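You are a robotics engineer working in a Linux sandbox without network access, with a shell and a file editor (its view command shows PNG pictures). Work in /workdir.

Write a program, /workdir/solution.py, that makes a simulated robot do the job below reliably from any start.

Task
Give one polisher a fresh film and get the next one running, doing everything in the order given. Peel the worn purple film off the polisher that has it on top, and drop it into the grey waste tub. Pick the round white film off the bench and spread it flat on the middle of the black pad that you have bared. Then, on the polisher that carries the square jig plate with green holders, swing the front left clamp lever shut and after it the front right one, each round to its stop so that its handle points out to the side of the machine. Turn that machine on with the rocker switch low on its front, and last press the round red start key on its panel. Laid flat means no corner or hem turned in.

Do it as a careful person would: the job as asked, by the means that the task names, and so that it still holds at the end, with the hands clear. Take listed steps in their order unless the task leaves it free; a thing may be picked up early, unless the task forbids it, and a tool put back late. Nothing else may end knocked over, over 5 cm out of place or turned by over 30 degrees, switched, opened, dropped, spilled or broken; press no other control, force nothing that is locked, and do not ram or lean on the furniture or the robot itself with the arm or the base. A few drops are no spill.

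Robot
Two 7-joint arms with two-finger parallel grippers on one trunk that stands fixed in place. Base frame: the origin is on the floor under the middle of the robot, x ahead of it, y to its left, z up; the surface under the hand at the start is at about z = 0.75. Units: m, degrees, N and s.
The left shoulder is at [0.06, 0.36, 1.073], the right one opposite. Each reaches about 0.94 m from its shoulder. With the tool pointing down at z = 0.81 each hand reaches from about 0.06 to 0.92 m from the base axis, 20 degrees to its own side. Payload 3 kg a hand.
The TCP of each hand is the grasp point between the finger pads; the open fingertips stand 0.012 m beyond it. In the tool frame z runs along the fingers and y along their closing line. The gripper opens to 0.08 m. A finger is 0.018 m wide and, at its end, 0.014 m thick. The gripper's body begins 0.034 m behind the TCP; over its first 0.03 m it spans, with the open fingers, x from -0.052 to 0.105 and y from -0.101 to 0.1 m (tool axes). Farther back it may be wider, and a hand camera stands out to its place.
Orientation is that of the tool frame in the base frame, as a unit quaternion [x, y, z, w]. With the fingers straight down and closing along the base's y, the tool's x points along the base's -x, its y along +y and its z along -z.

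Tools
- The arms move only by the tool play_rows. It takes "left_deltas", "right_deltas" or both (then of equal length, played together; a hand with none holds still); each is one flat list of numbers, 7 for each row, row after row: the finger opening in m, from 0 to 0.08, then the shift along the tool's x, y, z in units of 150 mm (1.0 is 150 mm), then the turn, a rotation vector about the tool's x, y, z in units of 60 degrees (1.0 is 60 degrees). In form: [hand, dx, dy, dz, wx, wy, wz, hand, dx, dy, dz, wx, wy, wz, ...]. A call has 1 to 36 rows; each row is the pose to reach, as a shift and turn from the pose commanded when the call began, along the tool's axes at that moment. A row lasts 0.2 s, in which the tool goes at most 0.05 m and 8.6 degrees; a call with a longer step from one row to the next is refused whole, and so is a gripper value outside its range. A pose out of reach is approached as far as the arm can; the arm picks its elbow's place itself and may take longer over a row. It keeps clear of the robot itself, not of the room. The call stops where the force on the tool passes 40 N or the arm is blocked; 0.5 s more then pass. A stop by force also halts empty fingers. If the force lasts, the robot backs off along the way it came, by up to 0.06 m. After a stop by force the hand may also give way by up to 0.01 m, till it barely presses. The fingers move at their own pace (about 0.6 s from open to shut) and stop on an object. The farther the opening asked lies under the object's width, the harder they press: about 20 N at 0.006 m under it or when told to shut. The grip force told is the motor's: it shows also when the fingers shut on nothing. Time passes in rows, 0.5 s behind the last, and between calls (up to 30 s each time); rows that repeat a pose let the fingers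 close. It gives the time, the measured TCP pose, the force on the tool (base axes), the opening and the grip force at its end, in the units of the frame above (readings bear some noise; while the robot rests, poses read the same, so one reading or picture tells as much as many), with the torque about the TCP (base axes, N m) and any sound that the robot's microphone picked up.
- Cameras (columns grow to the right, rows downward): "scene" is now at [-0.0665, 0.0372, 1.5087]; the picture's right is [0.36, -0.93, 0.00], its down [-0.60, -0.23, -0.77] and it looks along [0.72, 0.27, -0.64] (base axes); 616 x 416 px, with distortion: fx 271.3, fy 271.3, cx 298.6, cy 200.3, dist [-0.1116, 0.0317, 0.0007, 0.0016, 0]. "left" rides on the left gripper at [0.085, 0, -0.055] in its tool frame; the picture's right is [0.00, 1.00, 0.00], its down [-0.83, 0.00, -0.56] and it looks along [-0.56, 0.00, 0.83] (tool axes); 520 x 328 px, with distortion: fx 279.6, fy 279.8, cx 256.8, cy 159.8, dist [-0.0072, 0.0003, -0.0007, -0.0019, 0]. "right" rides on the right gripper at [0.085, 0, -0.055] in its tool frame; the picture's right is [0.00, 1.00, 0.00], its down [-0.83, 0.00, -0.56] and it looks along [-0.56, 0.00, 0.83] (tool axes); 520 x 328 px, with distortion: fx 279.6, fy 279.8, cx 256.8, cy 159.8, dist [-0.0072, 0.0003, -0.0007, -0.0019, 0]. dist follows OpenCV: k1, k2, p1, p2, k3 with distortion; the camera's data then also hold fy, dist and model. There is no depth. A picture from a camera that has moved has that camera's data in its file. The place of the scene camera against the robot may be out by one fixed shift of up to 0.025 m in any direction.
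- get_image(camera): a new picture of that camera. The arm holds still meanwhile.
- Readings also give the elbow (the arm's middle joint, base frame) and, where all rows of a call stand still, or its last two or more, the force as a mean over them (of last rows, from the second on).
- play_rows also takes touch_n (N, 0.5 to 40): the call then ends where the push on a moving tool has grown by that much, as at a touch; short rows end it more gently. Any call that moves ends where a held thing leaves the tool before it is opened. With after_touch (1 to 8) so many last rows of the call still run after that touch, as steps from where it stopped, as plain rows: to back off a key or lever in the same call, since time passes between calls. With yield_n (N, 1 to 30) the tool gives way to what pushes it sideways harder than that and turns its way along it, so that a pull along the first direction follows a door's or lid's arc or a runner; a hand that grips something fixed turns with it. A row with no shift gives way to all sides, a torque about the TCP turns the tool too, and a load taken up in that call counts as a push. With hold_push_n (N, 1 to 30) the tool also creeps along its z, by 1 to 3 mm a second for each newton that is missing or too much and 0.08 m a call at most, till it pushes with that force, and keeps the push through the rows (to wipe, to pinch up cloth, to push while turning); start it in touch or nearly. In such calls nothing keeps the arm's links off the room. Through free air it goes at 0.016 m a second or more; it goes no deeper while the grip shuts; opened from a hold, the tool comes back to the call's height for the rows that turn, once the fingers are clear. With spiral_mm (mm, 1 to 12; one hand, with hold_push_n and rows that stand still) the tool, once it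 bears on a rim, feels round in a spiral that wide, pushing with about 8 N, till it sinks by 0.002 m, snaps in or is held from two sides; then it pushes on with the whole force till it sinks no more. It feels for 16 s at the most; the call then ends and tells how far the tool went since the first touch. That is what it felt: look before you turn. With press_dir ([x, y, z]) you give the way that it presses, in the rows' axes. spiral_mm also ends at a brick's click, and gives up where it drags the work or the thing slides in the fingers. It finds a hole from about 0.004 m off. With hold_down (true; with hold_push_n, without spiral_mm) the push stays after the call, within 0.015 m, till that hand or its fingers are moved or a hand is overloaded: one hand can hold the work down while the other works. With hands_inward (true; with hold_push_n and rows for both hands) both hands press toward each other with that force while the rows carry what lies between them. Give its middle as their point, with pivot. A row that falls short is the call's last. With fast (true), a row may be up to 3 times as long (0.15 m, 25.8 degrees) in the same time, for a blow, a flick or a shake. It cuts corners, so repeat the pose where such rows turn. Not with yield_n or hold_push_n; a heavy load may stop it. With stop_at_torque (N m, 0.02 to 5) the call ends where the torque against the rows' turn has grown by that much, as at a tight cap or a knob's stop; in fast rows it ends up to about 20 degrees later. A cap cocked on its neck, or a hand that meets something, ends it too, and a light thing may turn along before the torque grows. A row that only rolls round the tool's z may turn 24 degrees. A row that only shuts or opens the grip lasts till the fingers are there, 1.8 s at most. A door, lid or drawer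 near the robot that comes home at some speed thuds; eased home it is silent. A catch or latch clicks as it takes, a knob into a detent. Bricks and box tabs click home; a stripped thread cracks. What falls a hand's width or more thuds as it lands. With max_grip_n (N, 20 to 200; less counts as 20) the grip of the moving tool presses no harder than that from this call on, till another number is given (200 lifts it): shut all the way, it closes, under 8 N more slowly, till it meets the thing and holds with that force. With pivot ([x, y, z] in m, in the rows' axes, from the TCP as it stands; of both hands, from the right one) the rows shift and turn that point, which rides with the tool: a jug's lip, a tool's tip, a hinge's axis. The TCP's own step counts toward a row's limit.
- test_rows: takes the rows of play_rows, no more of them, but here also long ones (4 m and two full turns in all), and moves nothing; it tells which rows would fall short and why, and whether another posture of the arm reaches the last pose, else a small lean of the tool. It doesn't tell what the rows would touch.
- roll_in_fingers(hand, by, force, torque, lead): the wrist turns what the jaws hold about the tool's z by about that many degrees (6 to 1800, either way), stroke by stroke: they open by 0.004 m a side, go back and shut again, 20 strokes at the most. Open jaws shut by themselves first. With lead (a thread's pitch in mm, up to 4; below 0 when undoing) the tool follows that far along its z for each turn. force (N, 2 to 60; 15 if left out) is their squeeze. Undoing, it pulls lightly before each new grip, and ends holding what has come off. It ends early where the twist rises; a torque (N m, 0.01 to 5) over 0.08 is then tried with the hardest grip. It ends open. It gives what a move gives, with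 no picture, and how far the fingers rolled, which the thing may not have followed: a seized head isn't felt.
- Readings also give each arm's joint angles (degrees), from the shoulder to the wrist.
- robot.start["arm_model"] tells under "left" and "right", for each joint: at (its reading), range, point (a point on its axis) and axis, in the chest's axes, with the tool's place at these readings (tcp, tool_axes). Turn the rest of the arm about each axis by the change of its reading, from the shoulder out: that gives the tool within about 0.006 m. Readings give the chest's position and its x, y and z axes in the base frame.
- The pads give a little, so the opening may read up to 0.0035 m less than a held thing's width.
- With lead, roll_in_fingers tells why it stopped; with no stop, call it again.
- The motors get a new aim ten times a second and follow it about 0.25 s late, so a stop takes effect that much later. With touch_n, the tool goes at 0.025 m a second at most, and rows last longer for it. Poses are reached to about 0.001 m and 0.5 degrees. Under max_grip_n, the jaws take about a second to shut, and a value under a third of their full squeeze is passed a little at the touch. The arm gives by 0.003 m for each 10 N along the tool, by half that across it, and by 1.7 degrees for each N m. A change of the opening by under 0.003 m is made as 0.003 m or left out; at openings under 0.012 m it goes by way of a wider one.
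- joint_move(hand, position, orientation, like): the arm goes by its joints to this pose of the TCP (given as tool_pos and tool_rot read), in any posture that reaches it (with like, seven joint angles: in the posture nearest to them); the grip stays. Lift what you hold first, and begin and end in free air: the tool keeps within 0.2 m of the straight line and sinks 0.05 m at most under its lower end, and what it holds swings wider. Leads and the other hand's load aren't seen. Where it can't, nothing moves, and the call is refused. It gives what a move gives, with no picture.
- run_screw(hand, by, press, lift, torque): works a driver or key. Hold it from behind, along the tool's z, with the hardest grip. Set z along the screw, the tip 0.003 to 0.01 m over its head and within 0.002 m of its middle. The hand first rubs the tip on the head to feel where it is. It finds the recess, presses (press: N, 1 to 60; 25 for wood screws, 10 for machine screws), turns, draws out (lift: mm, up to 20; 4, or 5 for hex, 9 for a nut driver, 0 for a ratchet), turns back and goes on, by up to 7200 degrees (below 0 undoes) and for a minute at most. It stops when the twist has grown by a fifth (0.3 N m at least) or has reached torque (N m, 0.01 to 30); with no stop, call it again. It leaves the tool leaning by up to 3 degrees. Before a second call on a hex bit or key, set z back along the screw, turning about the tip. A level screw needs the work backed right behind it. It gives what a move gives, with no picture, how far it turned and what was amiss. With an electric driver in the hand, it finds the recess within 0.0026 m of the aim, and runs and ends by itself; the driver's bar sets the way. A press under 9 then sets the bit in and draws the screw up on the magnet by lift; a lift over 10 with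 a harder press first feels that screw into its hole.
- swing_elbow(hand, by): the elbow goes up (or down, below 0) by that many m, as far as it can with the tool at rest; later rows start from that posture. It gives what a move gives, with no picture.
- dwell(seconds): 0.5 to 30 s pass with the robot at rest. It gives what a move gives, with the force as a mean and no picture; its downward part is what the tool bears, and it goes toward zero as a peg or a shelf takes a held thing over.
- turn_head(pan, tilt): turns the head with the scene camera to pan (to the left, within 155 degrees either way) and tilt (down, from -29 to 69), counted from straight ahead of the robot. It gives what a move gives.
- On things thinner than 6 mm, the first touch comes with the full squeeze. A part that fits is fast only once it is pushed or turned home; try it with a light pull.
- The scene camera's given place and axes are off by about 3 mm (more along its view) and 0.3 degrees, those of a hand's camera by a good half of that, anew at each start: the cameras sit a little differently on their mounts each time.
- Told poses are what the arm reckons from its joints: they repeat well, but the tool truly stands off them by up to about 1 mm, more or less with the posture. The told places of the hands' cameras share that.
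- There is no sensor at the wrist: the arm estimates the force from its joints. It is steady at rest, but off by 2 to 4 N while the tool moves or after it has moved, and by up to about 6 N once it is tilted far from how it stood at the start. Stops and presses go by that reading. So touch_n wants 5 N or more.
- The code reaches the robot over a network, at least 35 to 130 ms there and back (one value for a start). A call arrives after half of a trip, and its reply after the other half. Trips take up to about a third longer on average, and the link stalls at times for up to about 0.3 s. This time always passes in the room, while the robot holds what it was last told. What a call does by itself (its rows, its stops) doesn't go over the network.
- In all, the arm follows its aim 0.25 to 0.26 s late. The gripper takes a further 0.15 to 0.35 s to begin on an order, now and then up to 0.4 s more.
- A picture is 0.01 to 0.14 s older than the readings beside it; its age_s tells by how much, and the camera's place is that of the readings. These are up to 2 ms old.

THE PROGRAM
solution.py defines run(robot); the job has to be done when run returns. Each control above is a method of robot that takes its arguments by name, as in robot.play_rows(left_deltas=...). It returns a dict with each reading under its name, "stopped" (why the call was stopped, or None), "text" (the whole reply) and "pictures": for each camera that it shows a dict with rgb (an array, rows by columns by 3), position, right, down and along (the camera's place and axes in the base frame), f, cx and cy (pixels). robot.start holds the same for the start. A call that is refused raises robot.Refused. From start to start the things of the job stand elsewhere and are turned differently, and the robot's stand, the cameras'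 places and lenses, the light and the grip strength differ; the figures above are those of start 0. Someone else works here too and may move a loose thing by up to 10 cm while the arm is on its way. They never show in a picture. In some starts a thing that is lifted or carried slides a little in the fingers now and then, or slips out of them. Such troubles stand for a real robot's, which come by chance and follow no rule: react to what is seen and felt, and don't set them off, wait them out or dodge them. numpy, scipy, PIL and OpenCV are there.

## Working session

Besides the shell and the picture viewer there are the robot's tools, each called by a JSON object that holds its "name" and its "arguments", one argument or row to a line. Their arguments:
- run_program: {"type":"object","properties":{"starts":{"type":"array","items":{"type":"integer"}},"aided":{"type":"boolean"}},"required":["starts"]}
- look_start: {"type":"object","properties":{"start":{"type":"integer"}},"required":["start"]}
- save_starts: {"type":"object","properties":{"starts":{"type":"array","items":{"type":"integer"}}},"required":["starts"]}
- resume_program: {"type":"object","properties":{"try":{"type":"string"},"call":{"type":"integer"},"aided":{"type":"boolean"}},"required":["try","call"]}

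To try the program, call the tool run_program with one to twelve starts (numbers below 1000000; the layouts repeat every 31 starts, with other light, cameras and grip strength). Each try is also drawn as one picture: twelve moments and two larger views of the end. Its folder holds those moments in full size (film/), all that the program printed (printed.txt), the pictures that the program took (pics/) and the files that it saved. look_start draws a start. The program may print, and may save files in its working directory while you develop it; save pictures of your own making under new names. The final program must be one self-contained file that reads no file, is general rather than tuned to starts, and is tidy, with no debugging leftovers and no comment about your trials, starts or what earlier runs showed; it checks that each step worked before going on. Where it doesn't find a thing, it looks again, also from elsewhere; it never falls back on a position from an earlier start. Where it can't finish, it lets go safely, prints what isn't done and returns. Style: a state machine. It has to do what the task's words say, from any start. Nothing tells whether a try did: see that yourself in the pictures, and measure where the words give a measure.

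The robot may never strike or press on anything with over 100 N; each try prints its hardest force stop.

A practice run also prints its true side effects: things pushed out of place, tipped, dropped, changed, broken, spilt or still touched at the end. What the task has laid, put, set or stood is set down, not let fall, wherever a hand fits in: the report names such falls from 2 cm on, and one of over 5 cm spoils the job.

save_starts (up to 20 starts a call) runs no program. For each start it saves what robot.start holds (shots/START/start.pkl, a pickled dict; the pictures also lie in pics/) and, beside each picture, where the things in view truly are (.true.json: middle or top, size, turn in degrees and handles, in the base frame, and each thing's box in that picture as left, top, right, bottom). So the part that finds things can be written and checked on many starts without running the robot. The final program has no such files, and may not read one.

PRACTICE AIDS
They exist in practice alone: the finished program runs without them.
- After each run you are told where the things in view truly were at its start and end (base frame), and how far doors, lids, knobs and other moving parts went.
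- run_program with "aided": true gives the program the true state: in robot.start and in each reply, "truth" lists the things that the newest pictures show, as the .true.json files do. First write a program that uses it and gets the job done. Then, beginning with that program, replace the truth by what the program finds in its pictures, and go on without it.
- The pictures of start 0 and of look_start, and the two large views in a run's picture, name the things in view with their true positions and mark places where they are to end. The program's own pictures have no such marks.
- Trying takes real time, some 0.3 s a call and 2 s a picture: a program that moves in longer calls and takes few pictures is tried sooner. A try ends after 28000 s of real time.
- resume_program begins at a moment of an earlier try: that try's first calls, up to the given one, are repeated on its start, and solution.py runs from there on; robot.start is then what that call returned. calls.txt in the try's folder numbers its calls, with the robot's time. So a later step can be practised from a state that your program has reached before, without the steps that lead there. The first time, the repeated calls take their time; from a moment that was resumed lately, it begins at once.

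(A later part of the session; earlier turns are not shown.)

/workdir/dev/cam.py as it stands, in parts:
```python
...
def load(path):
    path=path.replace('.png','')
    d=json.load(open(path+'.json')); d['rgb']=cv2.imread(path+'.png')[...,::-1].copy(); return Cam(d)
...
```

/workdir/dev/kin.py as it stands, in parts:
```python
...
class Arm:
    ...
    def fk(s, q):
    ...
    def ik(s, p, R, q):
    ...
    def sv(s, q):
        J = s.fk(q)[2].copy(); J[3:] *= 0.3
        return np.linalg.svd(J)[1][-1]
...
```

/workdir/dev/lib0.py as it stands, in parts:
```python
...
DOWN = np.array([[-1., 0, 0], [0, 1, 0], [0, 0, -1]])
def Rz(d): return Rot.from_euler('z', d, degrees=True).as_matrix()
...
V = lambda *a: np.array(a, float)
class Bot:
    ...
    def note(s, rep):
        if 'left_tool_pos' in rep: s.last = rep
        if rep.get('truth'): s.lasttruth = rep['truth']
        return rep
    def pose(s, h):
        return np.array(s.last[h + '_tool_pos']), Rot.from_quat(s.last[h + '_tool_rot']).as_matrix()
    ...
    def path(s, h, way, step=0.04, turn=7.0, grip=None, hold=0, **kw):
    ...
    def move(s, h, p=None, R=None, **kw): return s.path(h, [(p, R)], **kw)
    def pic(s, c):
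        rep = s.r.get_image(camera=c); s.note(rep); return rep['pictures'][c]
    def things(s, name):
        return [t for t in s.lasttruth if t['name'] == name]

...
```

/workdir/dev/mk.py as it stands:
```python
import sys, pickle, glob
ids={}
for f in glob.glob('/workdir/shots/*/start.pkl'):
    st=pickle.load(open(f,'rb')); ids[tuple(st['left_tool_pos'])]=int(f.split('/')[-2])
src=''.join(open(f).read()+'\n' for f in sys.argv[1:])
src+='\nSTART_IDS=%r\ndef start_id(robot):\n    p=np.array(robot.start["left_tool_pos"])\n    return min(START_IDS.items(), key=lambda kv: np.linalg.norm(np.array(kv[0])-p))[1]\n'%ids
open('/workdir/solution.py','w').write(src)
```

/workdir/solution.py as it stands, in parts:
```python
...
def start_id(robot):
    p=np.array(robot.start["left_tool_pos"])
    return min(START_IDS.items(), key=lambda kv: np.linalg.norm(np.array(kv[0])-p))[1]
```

View /workdir/dev/m1.png

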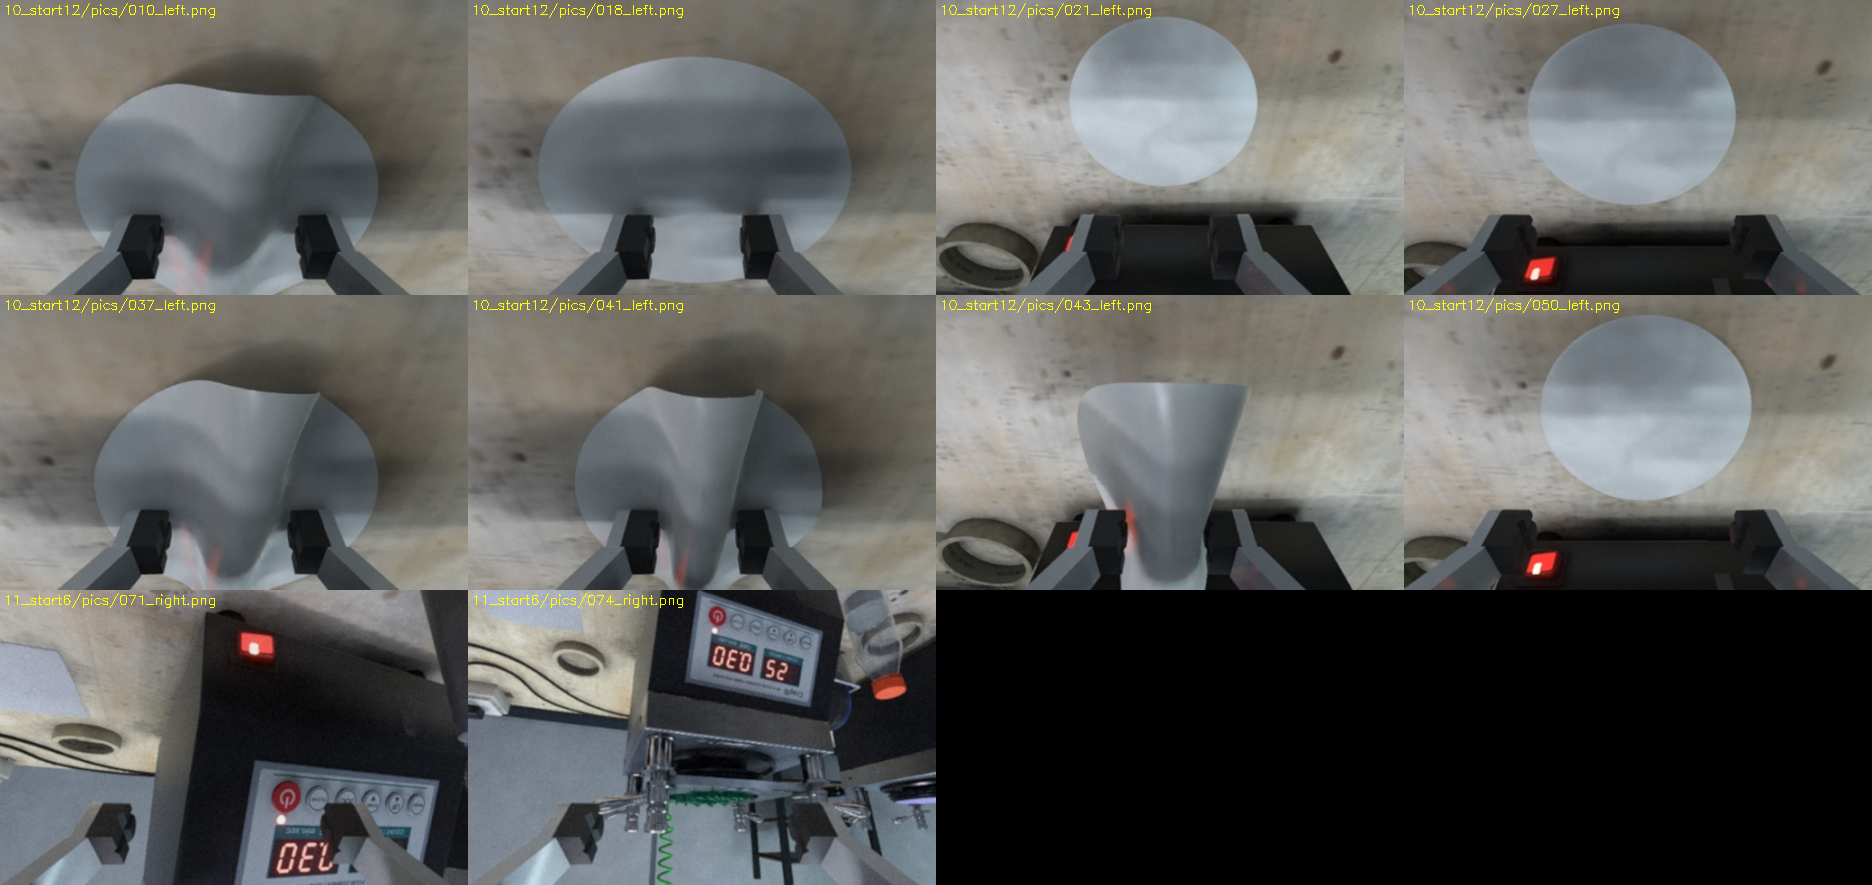

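```bash
cd /workdir; cat > dev/t4.py <<'E'
import sys; sys.path.insert(0,'dev')
from kin import *; from lib0 import *
np.set_printoptions(precision=2, suppress=True, linewidth=200)
st = pickle.load(open('shots/12/start.pkl', 'rb')); A = Arm(st, 'left'); rng=np.random.default_rng(0)
for p in [(0.265,0.184,0.87),(0.265,0.28,0.87),(0.2,0.28,0.87),(0.309,0.083,0.87),(0.29,0.45,0.763),(0.29,0.35,0.763),(0.22,0.4,0.763),(0.34,0.4,0.763),(0.39,0.4,0.763),(0.44,0.35,0.763),(0.54,0.4,0.763),(0.29,0.45,0.95),(0.29,0.45,1.1),(0.34,0.4,0.95),(0.34,0.4,1.1),(0.4,0.45,1.1)]:
    R=DOWN; best=[]
    for k in range(70):
        q0=np.radians([rng.uniform(-130,30),rng.uniform(0,90),rng.uniform(0,100),150,rng.uniform(-140,0),45,rng.uniform(-40,100)])
        q=A.ik(V(*p),R,q0)
        if q is None: continue
        P=A.fk(q)[3]
        if P[3][1]<0.25 or P[3][2]<1.05: continue
        m=np.degrees(np.minimum(q-A.lim[:,0],A.lim[:,1]-q)).min()
        best.append((min(m,25)+200*A.sv(q),m,q,P[3]))
    best.sort(key=lambda t:-t[0])
    print(p,len(best),end='')
    for b in best[:1]+best[len(best)//2:len(best)//2+1]: print('   m %.0f sv %.3f'%(b[1],A.sv(b[2])),np.degrees(b[2]).round(0),b[3],end='')
    print()
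E
python3 dev/t4.py
```

```text
(0.265, 0.184, 0.87) 0
(0.265, 0.28, 0.87) 0
(0.2, 0.28, 0.87) 0
(0.309, 0.083, 0.87) 65   m 20 sv 0.158 [-53.  67.  90. 154. -79.  69.  99.] [0.3  0.54 1.2 ]   m 15 sv 0.062 [-60.  19. 100. 159. -39.  30.  76.] [0.18 0.4  1.38]
(0.29, 0.45, 0.763) 62   m 4 sv 0.114 [-133.   65.   67.  170. -109.   62.   36.] [-0.09  0.63  1.17]   m 8 sv 0.048 [-89.  21.  42. 166. -99.  14.  51.] [0.12 0.53 1.35]
(0.29, 0.35, 0.763) 54   m 3 sv 0.087 [-102.   48.   65.  171. -106.   44.   66.] [0.08 0.63 1.26]   m 6 sv 0.050 [ -68.   21.   44.  168. -104.   15.   78.] [0.18 0.5  1.35]
(0.22, 0.4, 0.763) 15   m 7 sv 0.038 [ -40.   15.    7.  167. -145.    3.  112.] [0.19 0.46 1.36]   m 4 sv 0.041 [ -53.   15.   15.  170. -136.    6.   98.] [0.17 0.47 1.36]
(0.34, 0.4, 0.763) 68   m 10 sv 0.130 [-115.   70.   68.  164. -106.   65.   49.] [0.   0.67 1.15]   m 12 sv 0.040 [-63.  20.  34. 162. -88.  11.  57.] [0.18 0.49 1.35]
(0.39, 0.4, 0.763) 69   m 18 sv 0.143 [-105.   71.   70.  156. -101.   65.   50.] [0.05 0.68 1.15]   m 18 sv 0.062 [-73.  29.  48. 156. -81.  21.  51.] [0.18 0.53 1.32]
(0.44, 0.35, 0.763) 69   m 25 sv 0.148 [-89.  71.  70. 149. -97.  64.  58.] [0.14 0.67 1.15]   m 24 sv 0.067 [-56.  29.  43. 150. -70.  21.  52.] [0.22 0.5  1.32]
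(0.54, 0.4, 0.763) 69   m 26 sv 0.153 [-82.  73.  70. 131. -90.  64.  46.] [0.18 0.66 1.14]   m 41 sv 0.103 [-58.  40.  45. 133. -62.  31.  38.] [0.24 0.54 1.28]
(0.29, 0.45, 0.95) 0
(0.29, 0.45, 1.1) 57   m 16 sv 0.165 [-142.   82.  141.  158.  -39.   99.   24.] [-0.15  0.59  1.18]   m 12 sv 0.167 [-14. -61.  -6. 162.  -5.  79. -16.] [-0.17  0.31  1.3 ]
(0.34, 0.4, 0.95) 36   m 6 sv 0.132 [-128.   80.  112.  168.  -66.   85.   40.] [-0.07  0.65  1.16]   m 4 sv 0.124 [-141.   59.  123.  170.  -53.   65.   30.] [-0.09  0.57  1.27]
(0.34, 0.4, 1.1) 52   m 21 sv 0.170 [-124.   78.  136.  153.  -43.   98.   38.] [-0.06  0.64  1.2 ]   m 16 sv 0.172 [ -2. -52.  -5. 158.  -4.  74.  -4.] [-0.14  0.36  1.33]
(0.4, 0.45, 1.1) 59   m 25 sv 0.171 [-120.   74.  127.  144.  -50.   97.   32.] [-0.03  0.64  1.21]   m 29 sv 0.166 [-130.   62.  130.  145.  -43.   87.   25.] [-0.05  0.6   1.27]
```

```bash
cd /workdir; cat > dev/lib1.py <<'E'
def quat(R): return [float(x) for x in Rot.from_matrix(R).as_quat()]
def jm(b,h,p,R,like):
    return b.note(b.r.joint_move(hand=h, position=[float(x) for x in p], orientation=quat(R), like=[float(x) for x in like]))
def film(b, near):
    c=b.things('polishing film')
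    return min(c, key=lambda t: np.linalg.norm(V(*t['centre'])-near)) if c else None
def films(b, tag, near=None):
    near = b.pose('left')[0] if near is None else near
    t = film(b, near); r=b.last
    short=' SHORT' if any('out of reach' in k for k in r) else ''
    if t is None: print(tag,'no film', r['left_tool_pos']); return
    oc=np.array(t['own_corners'])
    print('%-8s'%tag, t['centre'], 'top', t['top_z'], [c[2] for c in t['own_corners']], t['lies_open'], 'w %.3f'%np.ptp(oc[:,1]), 'gap', r['left_finger_gap'], 'p', r['left_tool_pos'], 'F', r['left_ft_force'][2], (r['stopped'] or '')[28:75]+short)
    return V(*t['centre'])
def still(b,g,n=1,**kw):
    b.grip['left']=g
    return b.note(b.r.play_rows(left_deltas=[g,0,0,0,0,0,0]*n,**kw))
def rel(b,d,g=None,n=1,hold=0,**kw):
    g0=b.grip['left']; g=g0 if g is None else g; b.grip['left']=g
    R=b.pose('left')[1]; rows=[]
    for k in list(range(1,n+1))+[n]*hold: rows+=[g0+(g-g0)*k/n]+list(R.T@V(*d)*k/n/0.15)+[0,0,0]
    return b.note(b.r.play_rows(left_deltas=[float(x) for x in rows],**kw))
def Q(b,tag): print(tag,'q',b.last['left_joint angles'],b.last['left_tool_pos'],b.last['left_tool_rot'],b.last['left_elbow'],'SHORT' if any('out of reach' in k for k in b.last) else '', b.last['stopped'] or '')
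E
cat > dev/e10.py <<'E'
def run(robot):
    b = Bot(robot); sid=start_id(robot)
    F,shuts,out={12:(5,(0.072,0.064,0.056,0.048),0),0:(10,(0.07,0.06,0.052),0),4:(10,(0.07,0.06,0.048),0),5:(8,(0.07,0.06,0.05),1),2:(8,(0.07,0.06,0.05),1),22:(8,(0.07,0.06,0.05),1)}[sid]
    fs = sorted([V(*t['centre']) for t in b.things('polishing film')], key=lambda p: p[2]); w, seat = fs[0], fs[-1]
    tub=b.things('waste water tub')[0]; tc=V(*tub['centre']); yaw=(tub['yaw']+90)%180-90; yaw-=np.clip(yaw,-35,35)
    b.move('right',V(0.45,-0.4,1.25),DOWN)
    b.move('left',V(seat[0]-0.03,seat[1],1.15),DOWN,grip=0.08); b.pic('left')
    b.path('left',[(seat+V(0,0,0.07),DOWN),(seat+V(0,0,0.017),DOWN)],step=0.02,hold=1)
    still(b,0.08,6,hold_push_n=15); films(b,'press')
    still(b,0.04,1,hold_push_n=15); films(b,'shut')
    still(b,0.0,2); films(b,'shut')
    b.move('left',seat+V(0,0,0.12),DOWN,step=0.015); films(b,'up'); b.pic('left')
    rad=tc-V(0.06,0.36,0); rad[2]=0; r=np.linalg.norm(rad); lean=np.clip((0.37-r)*220,0,25)
    R=Rot.from_rotvec(np.cross(V(0,0,1),rad/r)*np.radians(lean)).as_matrix()@Rz(yaw)@DOWN
    b.path('left',[(V(w[0]+0.07,seat[1]-0.03,1.14),DOWN),(V(tc[0],tc[1],1.05),R)]); films(b,'over'); Q(b,'over'); b.pic('left')
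    b.move('left',V(tc[0],tc[1],0.85),R,step=0.025); films(b,'in'); Q(b,'in'); b.pic('left')
    still(b,0.08,3); films(b,'open')
    b.move('left',V(tc[0],tc[1],1.05),R); b.pic('left'); films(b,'tub',tc)
    b.move('left',V(w[0]+0.04,w[1],1.1),DOWN); Q(b,'hi')
    if out:
        jm(b,'left',V(w[0]+0.04,w[1],1.1),DOWN,[-115,72,110,152,-60,90,38]); Q(b,'jm')
    b.pic('left'); w=films(b,'white',w)
    b.move('left',V(w[0]+0.04,w[1],0.92),DOWN); Q(b,'mid'); b.pic('left')
    b.path('left',[(w+V(0,0,0.06),DOWN),(w+V(0,0,0.017),DOWN)],step=0.02,hold=1); Q(b,'low')
    still(b,0.08,6,hold_push_n=F); films(b,'press')
    for g in shuts: still(b,g,1,hold_push_n=F); films(b,'shut')
    b.pic('left')
    b.move('left',b.pose('left')[0]+V(0,0,0.004),DOWN); films(b,'lift')
    still(b,0.032); films(b,'shut')
    b.move('left',w+V(0,0,0.07),DOWN,step=0.008); films(b,'up'); b.pic('left')
    b.path('left',[(V(w[0]+0.04,w[1],0.92),DOWN),(V(w[0]+0.04,w[1],1.13),DOWN),(V(seat[0],seat[1],1.13),DOWN)],step=0.025); films(b,'carry'); Q(b,'carry'); b.pic('left')
    for z in (0.06,0.045,0.035,0.025,0.018):
        b.move('left',seat+V(0,0,z),DOWN,step=0.006); films(b,'down')
    b.pic('left')
    for g in (0.044,0.056,0.068,0.08): still(b,g); films(b,'open')
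    b.pic('left')
    b.move('left',V(seat[0]-0.03,seat[1],1.15),DOWN,step=0.02); b.pic('left'); films(b,'laid',seat); print('seat',seat)
E
python3 dev/mk.py dev/lib0.py dev/lib1.py dev/e10.py
```

```text
(no output)
```

{"name": "run_program", "arguments": {
  "starts": [0,2,22],
  "aided": true
}}

```text
start 0: the program ran to its end; ended at 68 s after 45 calls; force stops 0; side effects: none; picture: runs/012_start0/film.png
truly, at the start (base frame, m): polishing film middle [0.762, 0.419, 1.019], its own corners [[0.717, 0.464, 1.019], [0.717, 0.374, 1.019], [0.807, 0.374, 1.019], [0.807, 0.464, 1.019]], 100% lying open; waste water tub middle [0.478, 0.047, 0.8], turned 105.0 degrees; polishing film middle [0.49, 0.4, 0.75], its own corners [[0.445, 0.445, 0.75], [0.445, 0.355, 0.75], [0.535, 0.355, 0.75], [0.535, 0.445, 0.75]], 100% lying open; first polisher pad seat top [0.762, 0.419, 1.019], turned -90.0 degrees; front left clamp lever middle [0.658, 0.014, 1.043], turned to 115.0 degrees (shut 0.0, open 115.0); front right clamp lever middle [0.652, -0.162, 1.043], turned to 115.0 degrees (shut 0.0, open 115.0); mains switch middle [0.589, -0.152, 0.785], turned to -12.0 degrees (shut -12.0, open 12.0); start key middle [0.609, -0.125, 0.87], slid to -0.0 (shut 0.0, open 0.001); front right clamp lever middle [0.647, 0.324, 1.043], turned to 112.0 degrees (shut 0.0, open 115.0); front left clamp lever middle [0.651, 0.501, 1.043], turned to 115.0 degrees (shut 0.0, open 115.0); rubber polishing pad middle [0.762, 0.419, 1.016], turned -90.0 degrees; platen middle [0.762, 0.419, 1.008], turned to -0.0 degrees (shut 0.0, open 360.0); back right clamp lever middle [0.863, 0.325, 1.043], turned to 115.0 degrees (shut 0.0, open 115.0); back left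 clamp lever middle [0.861, 0.502, 1.043], turned to 115.0 degrees (shut 0.0, open 115.0); green-holder polishing jig middle [0.761, -0.073, 1.029], turned -91.0 degrees; start key middle [0.604, 0.361, 0.87], slid to -0.0 (shut 0.0, open 0.001)
truly, at the end (base frame, m): polishing film middle [0.478, 0.049, 0.769], its own corners [[0.482, 0.106, 0.754], [0.418, 0.06, 0.774], [0.472, -0.007, 0.754], [0.537, 0.037, 0.759]], 98% lying open; waste water tub middle [0.478, 0.047, 0.8], turned 105.0 degrees; polishing film middle [0.491, 0.411, 0.753], its own corners [[0.446, 0.456, 0.752], [0.446, 0.367, 0.754], [0.535, 0.366, 0.752], [0.536, 0.456, 0.751]], 100% lying open; first polisher pad seat top [0.762, 0.419, 1.019], turned -90.0 degrees; front left clamp lever middle [0.658, 0.014, 1.043], turned to 115.0 degrees (shut 0.0, open 115.0); front right clamp lever middle [0.652, -0.162, 1.043], turned to 115.0 degrees (shut 0.0, open 115.0); mains switch middle [0.589, -0.152, 0.785], turned to -12.0 degrees (shut -12.0, open 12.0); start key middle [0.609, -0.125, 0.87], slid to -0.0 (shut 0.0, open 0.001); rubber polishing pad middle [0.762, 0.419, 1.016], turned -90.0 degrees; platen middle [0.762, 0.419, 1.008], turned to -0.0 degrees (shut 0.0, open 360.0); front left clamp lever middle [0.651, 0.501, 1.043], turned to 115.0 degrees (shut 0.0, open 115.0); front right clamp lever middle [0.647, 0.324, 1.043], turned to 112.0 degrees (shut 0.0, open 115.0); back left clamp lever middle [0.861, 0.502, 1.043], turned to 115.0 degrees (shut 0.0, open 115.0); back right clamp lever middle [0.863, 0.325, 1.043], turned to 115.0 degrees (shut 0.0, open 115.0); first fibre polisher middle [0.73, 0.416, 0.912], turned -90.0 degrees; fibre connector middle [0.817,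 0.715, 0.963], turned -100.0 degrees
truly, parts that move: front left clamp lever turns from 0 (shut) to 115 (open) degrees: 115 at the start, 115 to 115 on the way, 115 at the end; front right clamp lever turns from 0 (shut) to 115 (open) degrees: 115 at the start, 115 to 115 on the way, 115 at the end; mains switch turns from -12 (shut) to 12 (open) degrees: -12 at the start, -12 to -12 on the way, -12 at the end; start key slides from 0 (shut) to 1 (open) mm: -0 at the start, -0 to -0 on the way, -0 at the end; front right clamp lever turns from 0 (shut) to 115 (open) degrees: 112 at the start, 112 to 112 on the way, 112 at the end; front left clamp lever turns from 0 (shut) to 115 (open) degrees: 115 at the start, 115 to 115 on the way, 115 at the end; platen turns from 0 (shut) to 360 (open) degrees: -0 at the start, -0 to -0 on the way, -0 at the end; back right clamp lever turns from 0 (shut) to 115 (open) degrees: 115 at the start, 115 to 115 on the way, 115 at the end
8, 10.8, -7.2] [0.49, 0.4009, 0.767] [-0.004, 1.0, -0.001, -0.002] [0.2522, 0.374, 1.3372]  
press    [0.491, 0.4, 0.75] top 0.75 [0.75, 0.75, 0.75, 0.75] 1.0 w 0.090 gap 0.0799 p [0.4905, 0.4009, 0.7634] F 9.3 
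shut     [0.491, 0.399, 0.754] top 0.768 [0.76, 0.75, 0.757, 0.751] 0.99 w 0.085 gap 0.0706 p [0.4906, 0.4007, 0.7634] F 8.4 
shut     [0.49, 0.398, 0.756] top 0.777 [0.762, 0.75, 0.762, 0.75] 0.87 w 0.076 gap 0.0586 p [0.4906, 0.4008, 0.7634] F 10.9 
shut     [0.49, 0.399, 0.757] top 0.781 [0.765, 0.75, 0.764, 0.75] 0.82 w 0.074 gap 0.0522 p [0.4906, 0.4005, 0.7634] F 11.0 
lift     [0.491, 0.411, 0.752] top 0.758 [0.751, 0.753, 0.751, 0.75] 1.0 w 0.090 gap 0.0516 p [0.4898, 0.401, 0.7635] F 1.1 
shut     [0.491, 0.411, 0.751] top 0.758 [0.75, 0.753, 0.751, 0.75] 1.0 w 0.090 gap 0.0298 p [0.4899, 0.401, 0.7635] F 1.2 
up       [0.491, 0.411, 0.753] top 0.759 [0.752, 0.754, 0.752, 0.751] 1.0 w 0.090 gap 0.0328 p [0.4896, 0.4, 0.8204] F -0.6 
carry    [0.491, 0.411, 0.753] top 0.759 [0.752, 0.754, 0.752, 0.751] 1.0 w 0.090 gap 0.0328 p [0.763, 0.4171, 1.1304] F 0.8 
carry q [-2.9, 29.1, -2.5, 68.9, 1.3, 82.0, -5.3] [0.763, 0.4171, 1.1304] [0.001, 1.0, 0.0, 0.0] [0.2851, 0.3752, 1.309]  
down     [0.491, 0.411, 0.753] top 0.759 [0.752, 0.754, 0.752, 0.751] 1.0 w 0.090 gap 0.0328 p [0.762, 0.4197, 1.0784] F 1.7 
down     [0.491, 0.411, 0.753] top 0.759 [0.752, 0.754, 0.752, 0.751] 1.0 w 0.090 gap 0.0328 p [0.7619, 0.4186, 1.0641] F 1.0 
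down     [0.491, 0.411, 0.753] top 0.759 [0.752, 0.754, 0.752, 0.751] 1.0 w 0.090 gap 0.0328 p [0.7617, 0.4195, 1.0537] F 1.1 
down     [0.491, 0.411, 0.753] top 0.759 [0.752, 0.754, 0.752, 0.751] 1.0 w 0.090 gap 0.0328 p [0.7618, 0.4184, 1.044] F 1.1 
down     [0.491, 0.411, 0.753] top 0.759 [0.752, 0.754, 0.752, 0.751] 1.0 w 0.090 gap 0.0328 p [0.7618, 0.4192, 1.037] F 0.6 
open     [0.491, 0.411, 0.753] top 0.759 [0.752, 0.754, 0.752, 0.751] 1.0 w 0.090 gap 0.0437 p [0.7617, 0.419, 1.037] F 0.6 
open     [0.491, 0.411, 0.753] top 0.759 [0.752, 0.754, 0.752, 0.751] 1.0 w 0.090 gap 0.0557 p [0.7618, 0.4191, 1.037] F 0.6 
open     [0.491, 0.411, 0.753] top 0.759 [0.752, 0.754, 0.752, 0.751] 1.0 w 0.090 gap 0.0677 p [0.7618, 0.4191, 1.037] F 0.7 
open     [0.491, 0.411, 0.753] top 0.759 [0.752, 0.754, 0.752, 0.751] 1.0 w 0.090 gap 0.0797 p [0.7617, 0.4191, 1.037] F 0.7 
laid     [0.491, 0.411, 0.753] top 0.759 [0.752, 0.754, 0.752, 0.751] 1.0 w 0.090 gap 0.0797 p [0.7327, 0.4197, 1.1496] F 0.0 
seat [0.762 0.419 1.019]

start 2: the program ran to its end; ended at 64 s after 46 calls; force stops 4, the hardest at 56 N; side effects: none; picture: runs/012_start2/film.png
truly, at the start (base frame, m): polishing film middle [0.612, 0.419, 1.019], its own corners [[0.567, 0.464, 1.019], [0.567, 0.374, 1.019], [0.657, 0.374, 1.019], [0.657, 0.464, 1.019]], 100% lying open; waste water tub middle [0.309, 0.083, 0.8], turned 88.0 degrees; polishing film middle [0.34, 0.4, 0.75], its own corners [[0.295, 0.445, 0.75], [0.295, 0.355, 0.75], [0.385, 0.355, 0.75], [0.385, 0.445, 0.75]], 100% lying open; first polisher pad seat top [0.612, 0.419, 1.019], turned -90.0 degrees; front left clamp lever middle [0.508, 0.014, 1.043], turned to 115.0 degrees (shut 0.0, open 115.0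); front right clamp lever middle [0.502, -0.162, 1.043], turned to 115.0 degrees (shut 0.0, open 115.0); mains switch middle [0.439, -0.152, 0.785], turned to -12.0 degrees (shut -12.0, open 12.0); start key middle [0.459, -0.125, 0.87], slid to -0.0 (shut 0.0, open 0.001); green-holder polishing jig middle [0.611, -0.072, 1.029], turned -91.0 degrees; front right clamp lever middle [0.497, 0.324, 1.043], turned to 112.0 degrees (shut 0.0, open 115.0); back right clamp lever middle [0.713, 0.326, 1.043], turned to 115.0 degrees (shut 0.0, open 115.0); platen middle [0.618, -0.069, 1.008], turned to 0.0 degrees (shut 0.0, open 360.0); rubber polishing pad middle [0.612, 0.419, 1.016], turned -90.0 degrees; front left clamp lever middle [0.501, 0.501, 1.043], turned to 115.0 degrees (shut 0.0, open 115.0); platen middle [0.612, 0.419, 1.008], turned to -0.0 degrees (shut 0.0, open 360.0); back right clamp lever middle [0.701, -0.181, 1.043], turned to 0.0 degrees (shut 0.0, open 115.0)
truly, at the end (base frame, m): polishing film middle [0.309, 0.078, 0.768], its own corners [[0.256, 0.062, 0.754], [0.317, 0.018, 0.763], [0.365, 0.092, 0.754], [0.3, 0.138, 0.771]], 96% lying open; waste water tub middle [0.309, 0.083, 0.8], turned 88.0 degrees; polishing film middle [0.34, 0.4, 0.75], its own corners [[0.295, 0.445, 0.75], [0.295, 0.355, 0.75], [0.385, 0.355, 0.75], [0.385, 0.445, 0.75]], 100% lying open; first polisher pad seat top [0.612, 0.418, 1.019], turned -90.0 degrees; front left clamp lever middle [0.508, 0.014, 1.043], turned to 115.0 degrees (shut 0.0, open 115.0); front right clamp lever middle [0.502, -0.162, 1.043], turned to 115.0 degrees (shut 0.0, open 115.0); mains switch middle [0.439, -0.152, 0.785], turned to -12.0 degrees (shut -12.0, open 12.0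); start key middle [0.459, -0.125, 0.87], slid to -0.0 (shut 0.0, open 0.001); rubber polishing pad middle [0.611, 0.42, 1.016], turned -90.0 degrees; platen middle [0.612, 0.418, 1.008], turned to -0.1 degrees (shut 0.0, open 360.0); front left clamp lever middle [0.5, 0.499, 1.043], turned to 115.0 degrees (shut 0.0, open 115.0); front right clamp lever middle [0.498, 0.322, 1.043], turned to 109.9 degrees (shut 0.0, open 115.0); back left clamp lever middle [0.709, 0.503, 1.043], turned to 115.0 degrees (shut 0.0, open 115.0); back right clamp lever middle [0.713, 0.326, 1.043], turned to 115.0 degrees (shut 0.0, open 115.0); first fibre polisher middle [0.58, 0.415, 0.912], turned -90.0 degrees; start key middle [0.454, 0.359, 0.87], slid to -0.0 (shut 0.0, open 0.001)
truly, parts that move: front left clamp lever turns from 0 (shut) to 115 (open) degrees: 115 at the start, 115 to 115 on the way, 115 at the end; front right clamp lever turns from 0 (shut) to 115 (open) degrees: 115 at the start, 115 to 115 on the way, 115 at the end; mains switch turns from -12 (shut) to 12 (open) degrees: -12 at the start, -12 to -12 on the way, -12 at the end; start key slides from 0 (shut) to 1 (open) mm: -0 at the start, -0 to -0 on the way, -0 at the end; front right clamp lever turns from 0 (shut) to 115 (open) degrees: 112 at the start, 112 to 112 on the way, 112 at the end; back right clamp lever turns from 0 (shut) to 115 (open) degrees: 115 at the start, 115 to 115 on the way, 115 at the end; platen turns from 0 (shut) to 360 (open) degrees: 0 at the start, 0 to 0 on the way, 0 at the end; front left clamp lever turns from 0 (shut) to 115 (open) degrees: 115 at the start, 115 to 115 on the way, 115 at the end
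122, 1.394]  stopped in row 3 (left hand): the force on the tool passed its limit at 48 N (the readings are from after the stop); the commanded pose is now the measured one
press    [0.34, 0.4, 0.75] top 0.75 [0.75, 0.75, 0.75, 0.75] 1.0 w 0.090 gap 0.0797 p [0.4405, 0.3424, 1.0363] F 8.8 
shut     [0.34, 0.4, 0.75] top 0.75 [0.75, 0.75, 0.75, 0.75] 1.0 w 0.090 gap 0.0697 p [0.4405, 0.3423, 1.0363] F 9.7 
shut     [0.34, 0.4, 0.75] top 0.75 [0.75, 0.75, 0.75, 0.75] 1.0 w 0.090 gap 0.0597 p [0.4405, 0.3423, 1.0363] F 9.7 
shut     [0.34, 0.4, 0.75] top 0.75 [0.75, 0.75, 0.75, 0.75] 1.0 w 0.090 gap 0.0497 p [0.4405, 0.3423, 1.0362] F 8.5 
lift     [0.34, 0.4, 0.75] top 0.75 [0.75, 0.75, 0.75, 0.75] 1.0 w 0.090 gap 0.0497 p [0.4392, 0.3422, 1.0376] F -0.2 
shut     [0.34, 0.4, 0.75] top 0.75 [0.75, 0.75, 0.75, 0.75] 1.0 w 0.090 gap 0.0317 p [0.439, 0.3422, 1.0378] F -0.2 
up       [0.34, 0.4, 0.75] top 0.75 [0.75, 0.75, 0.75, 0.75] 1.0 w 0.090 gap 0.0317 p [0.4286, 0.3513, 1.0123] F 5.5 : the force on the tool passed its limit at 49 
carry    [0.34, 0.4, 0.75] top 0.75 [0.75, 0.75, 0.75, 0.75] 1.0 w 0.090 gap 0.0317 p [0.6131, 0.4182, 1.1287] F 0.2 
carry q [-40.1, -0.3, 34.1, 110.1, 0.1, 70.8, -6.3] [0.6131, 0.4182, 1.1287] [0.002, 1.0, 0.0, -0.005] [0.1409, 0.3681, 1.3889]  
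down     [0.34, 0.4, 0.75] top 0.75 [0.75, 0.75, 0.75, 0.75] 1.0 w 0.090 gap 0.0317 p [0.6123, 0.4194, 1.0784] F 0.2 
down     [0.34, 0.4, 0.75] top 0.75 [0.75, 0.75, 0.75, 0.75] 1.0 w 0.090 gap 0.0317 p [0.6121, 0.4195, 1.0646] F -1.2 
down     [0.34, 0.4, 0.75] top 0.75 [0.75, 0.75, 0.75, 0.75] 1.0 w 0.090 gap 0.0317 p [0.6118, 0.418, 1.0537] F 1.2 
down     [0.34, 0.4, 0.75] top 0.75 [0.75, 0.75, 0.75, 0.75] 1.0 w 0.090 gap 0.0317 p [0.6118, 0.4191, 1.0441] F 0.9 
down     [0.34, 0.4, 0.75] top 0.75 [0.75, 0.75, 0.75, 0.75] 1.0 w 0.090 gap 0.0317 p [0.612, 0.4192, 1.0362] F -0.6 
open     [0.34, 0.4, 0.75] top 0.75 [0.75, 0.75, 0.75, 0.75] 1.0 w 0.090 gap 0.0437 p [0.6118, 0.4192, 1.0372] F 0.0 
open     [0.34, 0.4, 0.75] top 0.75 [0.75, 0.75, 0.75, 0.75] 1.0 w 0.090 gap 0.0557 p [0.6118, 0.4192, 1.0372] F 0.2 
open     [0.34, 0.4, 0.75] top 0.75 [0.75, 0.75, 0.75, 0.75] 1.0 w 0.090 gap 0.0677 p [0.6118, 0.4192, 1.0372] F 0.1 
open     [0.34, 0.4, 0.75] top 0.75 [0.75, 0.75, 0.75, 0.75] 1.0 w 0.090 gap 0.0797 p [0.6118, 0.4192, 1.0372] F 0.0 
laid     [0.34, 0.4, 0.75] top 0.75 [0.75, 0.75, 0.75, 0.75] 1.0 w 0.090 gap 0.0797 p [0.5813, 0.4185, 1.1499] F 0.2 
seat [0.612 0.419 1.019]

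start 22: the program ran to its end; ended at 67 s after 46 calls; force stops 1, the hardest at 40 N; side effects: none; picture: runs/012_start22/film.png
truly, at the start (base frame, m): polishing film middle [0.562, 0.469, 1.019], its own corners [[0.517, 0.514, 1.019], [0.517, 0.424, 1.019], [0.607, 0.424, 1.019], [0.607, 0.514, 1.019]], 100% lying open; waste water tub middle [0.265, 0.184, 0.8], turned -104.0 degrees; polishing film middle [0.29, 0.45, 0.75], its own corners [[0.245, 0.495, 0.75], [0.245, 0.405, 0.75], [0.335, 0.405, 0.75], [0.335, 0.495, 0.75]], 100% lying open; first polisher pad seat top [0.562, 0.469, 1.019], turned -90.0 degrees; front left clamp lever middle [0.458, 0.064, 1.043], turned to 115.0 degrees (shut 0.0, open 115.0); front right clamp lever middle [0.452, -0.112, 1.043], turned to 115.0 degrees (shut 0.0, open 115.0); mains switch middle [0.389, -0.102, 0.785], turned to -12.0 degrees (shut -12.0, open 12.0); start key middle [0.409, -0.075, 0.87], slid to -0.0 (shut 0.0, open 0.001); front right clamp lever middle [0.447, 0.374, 1.043], turned to 112.0 degrees (shut 0.0, open 115.0); front left clamp lever middle [0.451, 0.551, 1.043], turned to 115.0 degrees (shut 0.0, open 115.0); rubber polishing pad middle [0.562, 0.469, 1.016], turned -90.0 degrees; platen middle [0.562, 0.469, 1.008], turned to -0.0 degrees (shut 0.0, open 360.0); back right clamp lever middle [0.663, 0.376, 1.043], turned to 115.0 degrees (shut 0.0, open 115.0); back left clamp lever middle [0.66, 0.553, 1.043], turned to 115.0 degrees (shut 0.0, open 115.0); green-holder polishing jig middle [0.561, -0.022, 1.029], turned -91.0 degrees; back right clamp lever middle [0.651, -0.131, 1.043], turned to 0.0 degrees (shut 0.0, open 115.0)
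truly, at the end (base frame, m): polishing film middle [0.269, 0.181, 0.762], its own corners [[0.209, 0.173, 0.754], [0.273, 0.12, 0.76], [0.328, 0.186, 0.76], [0.265, 0.242, 0.759]], 98% lying open; waste water tub middle [0.268, 0.182, 0.8], turned -103.0 degrees; polishing film middle [0.556, 0.472, 1.019], its own corners [[0.512, 0.518, 1.019], [0.51, 0.428, 1.019], [0.6, 0.425, 1.019], [0.602, 0.515, 1.019]], 100% lying open; first polisher pad seat top [0.562, 0.469, 1.019], turned -90.0 degrees; front left clamp lever middle [0.458, 0.064, 1.043], turned to 115.0 degrees (shut 0.0, open 115.0); front right clamp lever middle [0.452, -0.112, 1.043], turned to 115.0 degrees (shut 0.0, open 115.0); mains switch middle [0.389, -0.102, 0.785], turned to -12.0 degrees (shut -12.0, open 12.0); start key middle [0.409, -0.075, 0.87], slid to -0.0 (shut 0.0, open 0.001); rubber polishing pad middle [0.562, 0.469, 1.016], turned -90.0 degrees; platen middle [0.562, 0.469, 1.008], turned to 0.0 degrees (shut 0.0, open 360.0); front left clamp lever middle [0.451, 0.551, 1.043], turned to 115.0 degrees (shut 0.0, open 115.0); front right clamp lever middle [0.447, 0.374, 1.043], turned to 112.7 degrees (shut 0.0, open 115.0); back left clamp lever middle [0.66, 0.553, 1.043], turned to 115.0 degrees (shut 0.0, open 115.0); back right clamp lever middle [0.663, 0.376, 1.043], turned to 115.0 degrees (shut 0.0, open 115.0); first fibre polisher middle [0.53, 0.466, 0.912], turned -90.0 degrees; bottle cap middle [0.51, -0.455, 0.902], turned -70.0 degrees
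truly, parts that move: front left clamp lever turns from 0 (shut) to 115 (open) degrees: 115 at the start, 115 to 115 on the way, 115 at the end; front right clamp lever turns from 0 (shut) to 115 (open) degrees: 115 at the start, 115 to 115 on the way, 115 at the end; mains switch turns from -12 (shut) to 12 (open) degrees: -12 at the start, -12 to -12 on the way, -12 at the end; start key slides from 0 (shut) to 1 (open) mm: -0 at the start, -0 to -0 on the way, -0 at the end; front right clamp lever turns from 0 (shut) to 115 (open) degrees: 112 at the start, 112 to 112.7 on the way, 112.7 at the end; front left clamp lever turns from 0 (shut) to 115 (open) degrees: 115 at the start, 115 to 115 on the way, 115 at the end; platen turns from 0 (shut) to 360 (open) degrees: -0 at the start, -0 to -0 on the way, 0 at the end; back right clamp lever turns from 0 (shut) to 115 (open) degrees: 115 at the start, 115 to 115 on the way, 115 at the end
0, 57.2, -79.5] [0.2901, 0.4492, 0.7672] [-0.003, 1.0, -0.001, -0.001] [0.1419, 0.0718, 1.202]  
press    [0.29, 0.45, 0.75] top 0.75 [0.75, 0.75, 0.75, 0.75] 1.0 w 0.090 gap 0.0796 p [0.2901, 0.449, 0.7632] F 8.3 
shut     [0.29, 0.446, 0.75] top 0.75 [0.75, 0.75, 0.75, 0.75] 1.0 w 0.091 gap 0.0696 p [0.29, 0.4492, 0.7632] F 3.3 
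shut     [0.29, 0.444, 0.753] top 0.762 [0.75, 0.75, 0.75, 0.75] 1.0 w 0.086 gap 0.0596 p [0.2901, 0.449, 0.7632] F 12.2 
shut     [0.29, 0.444, 0.755] top 0.767 [0.75, 0.751, 0.75, 0.751] 0.93 w 0.076 gap 0.0496 p [0.29, 0.4491, 0.7632] F 12.1 
lift     [0.29, 0.444, 0.758] top 0.772 [0.75, 0.75, 0.75, 0.75] 0.93 w 0.075 gap 0.0496 p [0.2898, 0.449, 0.7654] F 0.5 
shut     [0.291, 0.446, 0.76] top 0.78 [0.75, 0.751, 0.75, 0.75] 0.71 w 0.058 gap 0.0288 p [0.2899, 0.4491, 0.7656] F 1.4 
up       [0.291, 0.448, 0.807] top 0.829 [0.801, 0.789, 0.783, 0.796] 0.52 w 0.049 gap 0.032 p [0.2909, 0.4503, 0.8166] F -0.4  SHORT
carry    [0.562, 0.465, 1.122] top 1.143 [1.115, 1.102, 1.097, 1.111] 0.54 w 0.049 gap 0.032 p [0.5613, 0.4678, 1.1305] F -0.7 
carry q [-105.7, -51.5, 70.1, 115.4, 47.4, 88.4, -47.7] [0.5613, 0.4678, 1.1305] [0.002, 1.0, 0.0, 0.0] [0.1969, 0.1601, 1.292]  
down     [0.562, 0.467, 1.07] top 1.091 [1.063, 1.051, 1.046, 1.059] 0.52 w 0.048 gap 0.032 p [0.5619, 0.4696, 1.079] F 0.7 
down     [0.563, 0.467, 1.057] top 1.081 [1.049, 1.042, 1.035, 1.042] 0.54 w 0.049 gap 0.0318 p [0.5623, 0.4691, 1.0643] F -0.4 
down     [0.563, 0.469, 1.054] top 1.08 [1.043, 1.043, 1.035, 1.032] 0.5 w 0.044 gap 0.0318 p [0.5616, 0.469, 1.0539] F -0.4 
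down     [0.564, 0.469, 1.053] top 1.08 [1.043, 1.042, 1.033, 1.03] 0.46 w 0.041 gap 0.032 p [0.5627, 0.4692, 1.044] F 0.4 
down     [0.561, 0.468, 1.051] top 1.072 [1.038, 1.036, 1.036, 1.029] 0.45 w 0.052 gap 0.032 p [0.5617, 0.4685, 1.0367] F 0.5 
open     [0.561, 0.468, 1.054] top 1.073 [1.043, 1.039, 1.039, 1.033] 0.54 w 0.062 gap 0.044 p [0.5616, 0.4686, 1.037] F 0.3 
open     [0.56, 0.47, 1.053] top 1.069 [1.038, 1.037, 1.038, 1.038] 0.63 w 0.056 gap 0.056 p [0.5616, 0.4686, 1.037] F -0.1 
open     [0.561, 0.468, 1.052] top 1.066 [1.038, 1.039, 1.037, 1.038] 0.7 w 0.065 gap 0.068 p [0.5616, 0.4686, 1.037] F -0.2 
open     [0.561, 0.468, 1.049] top 1.063 [1.037, 1.039, 1.035, 1.036] 0.8 w 0.072 gap 0.08 p [0.5616, 0.4686, 1.037] F -0.1 
laid     [0.556, 0.472, 1.019] top 1.019 [1.019, 1.019, 1.019, 1.019] 1.0 w 0.093 gap 0.08 p [0.5322, 0.4693, 1.1495] F -1.0 
seat [0.562 0.469 1.019]
```

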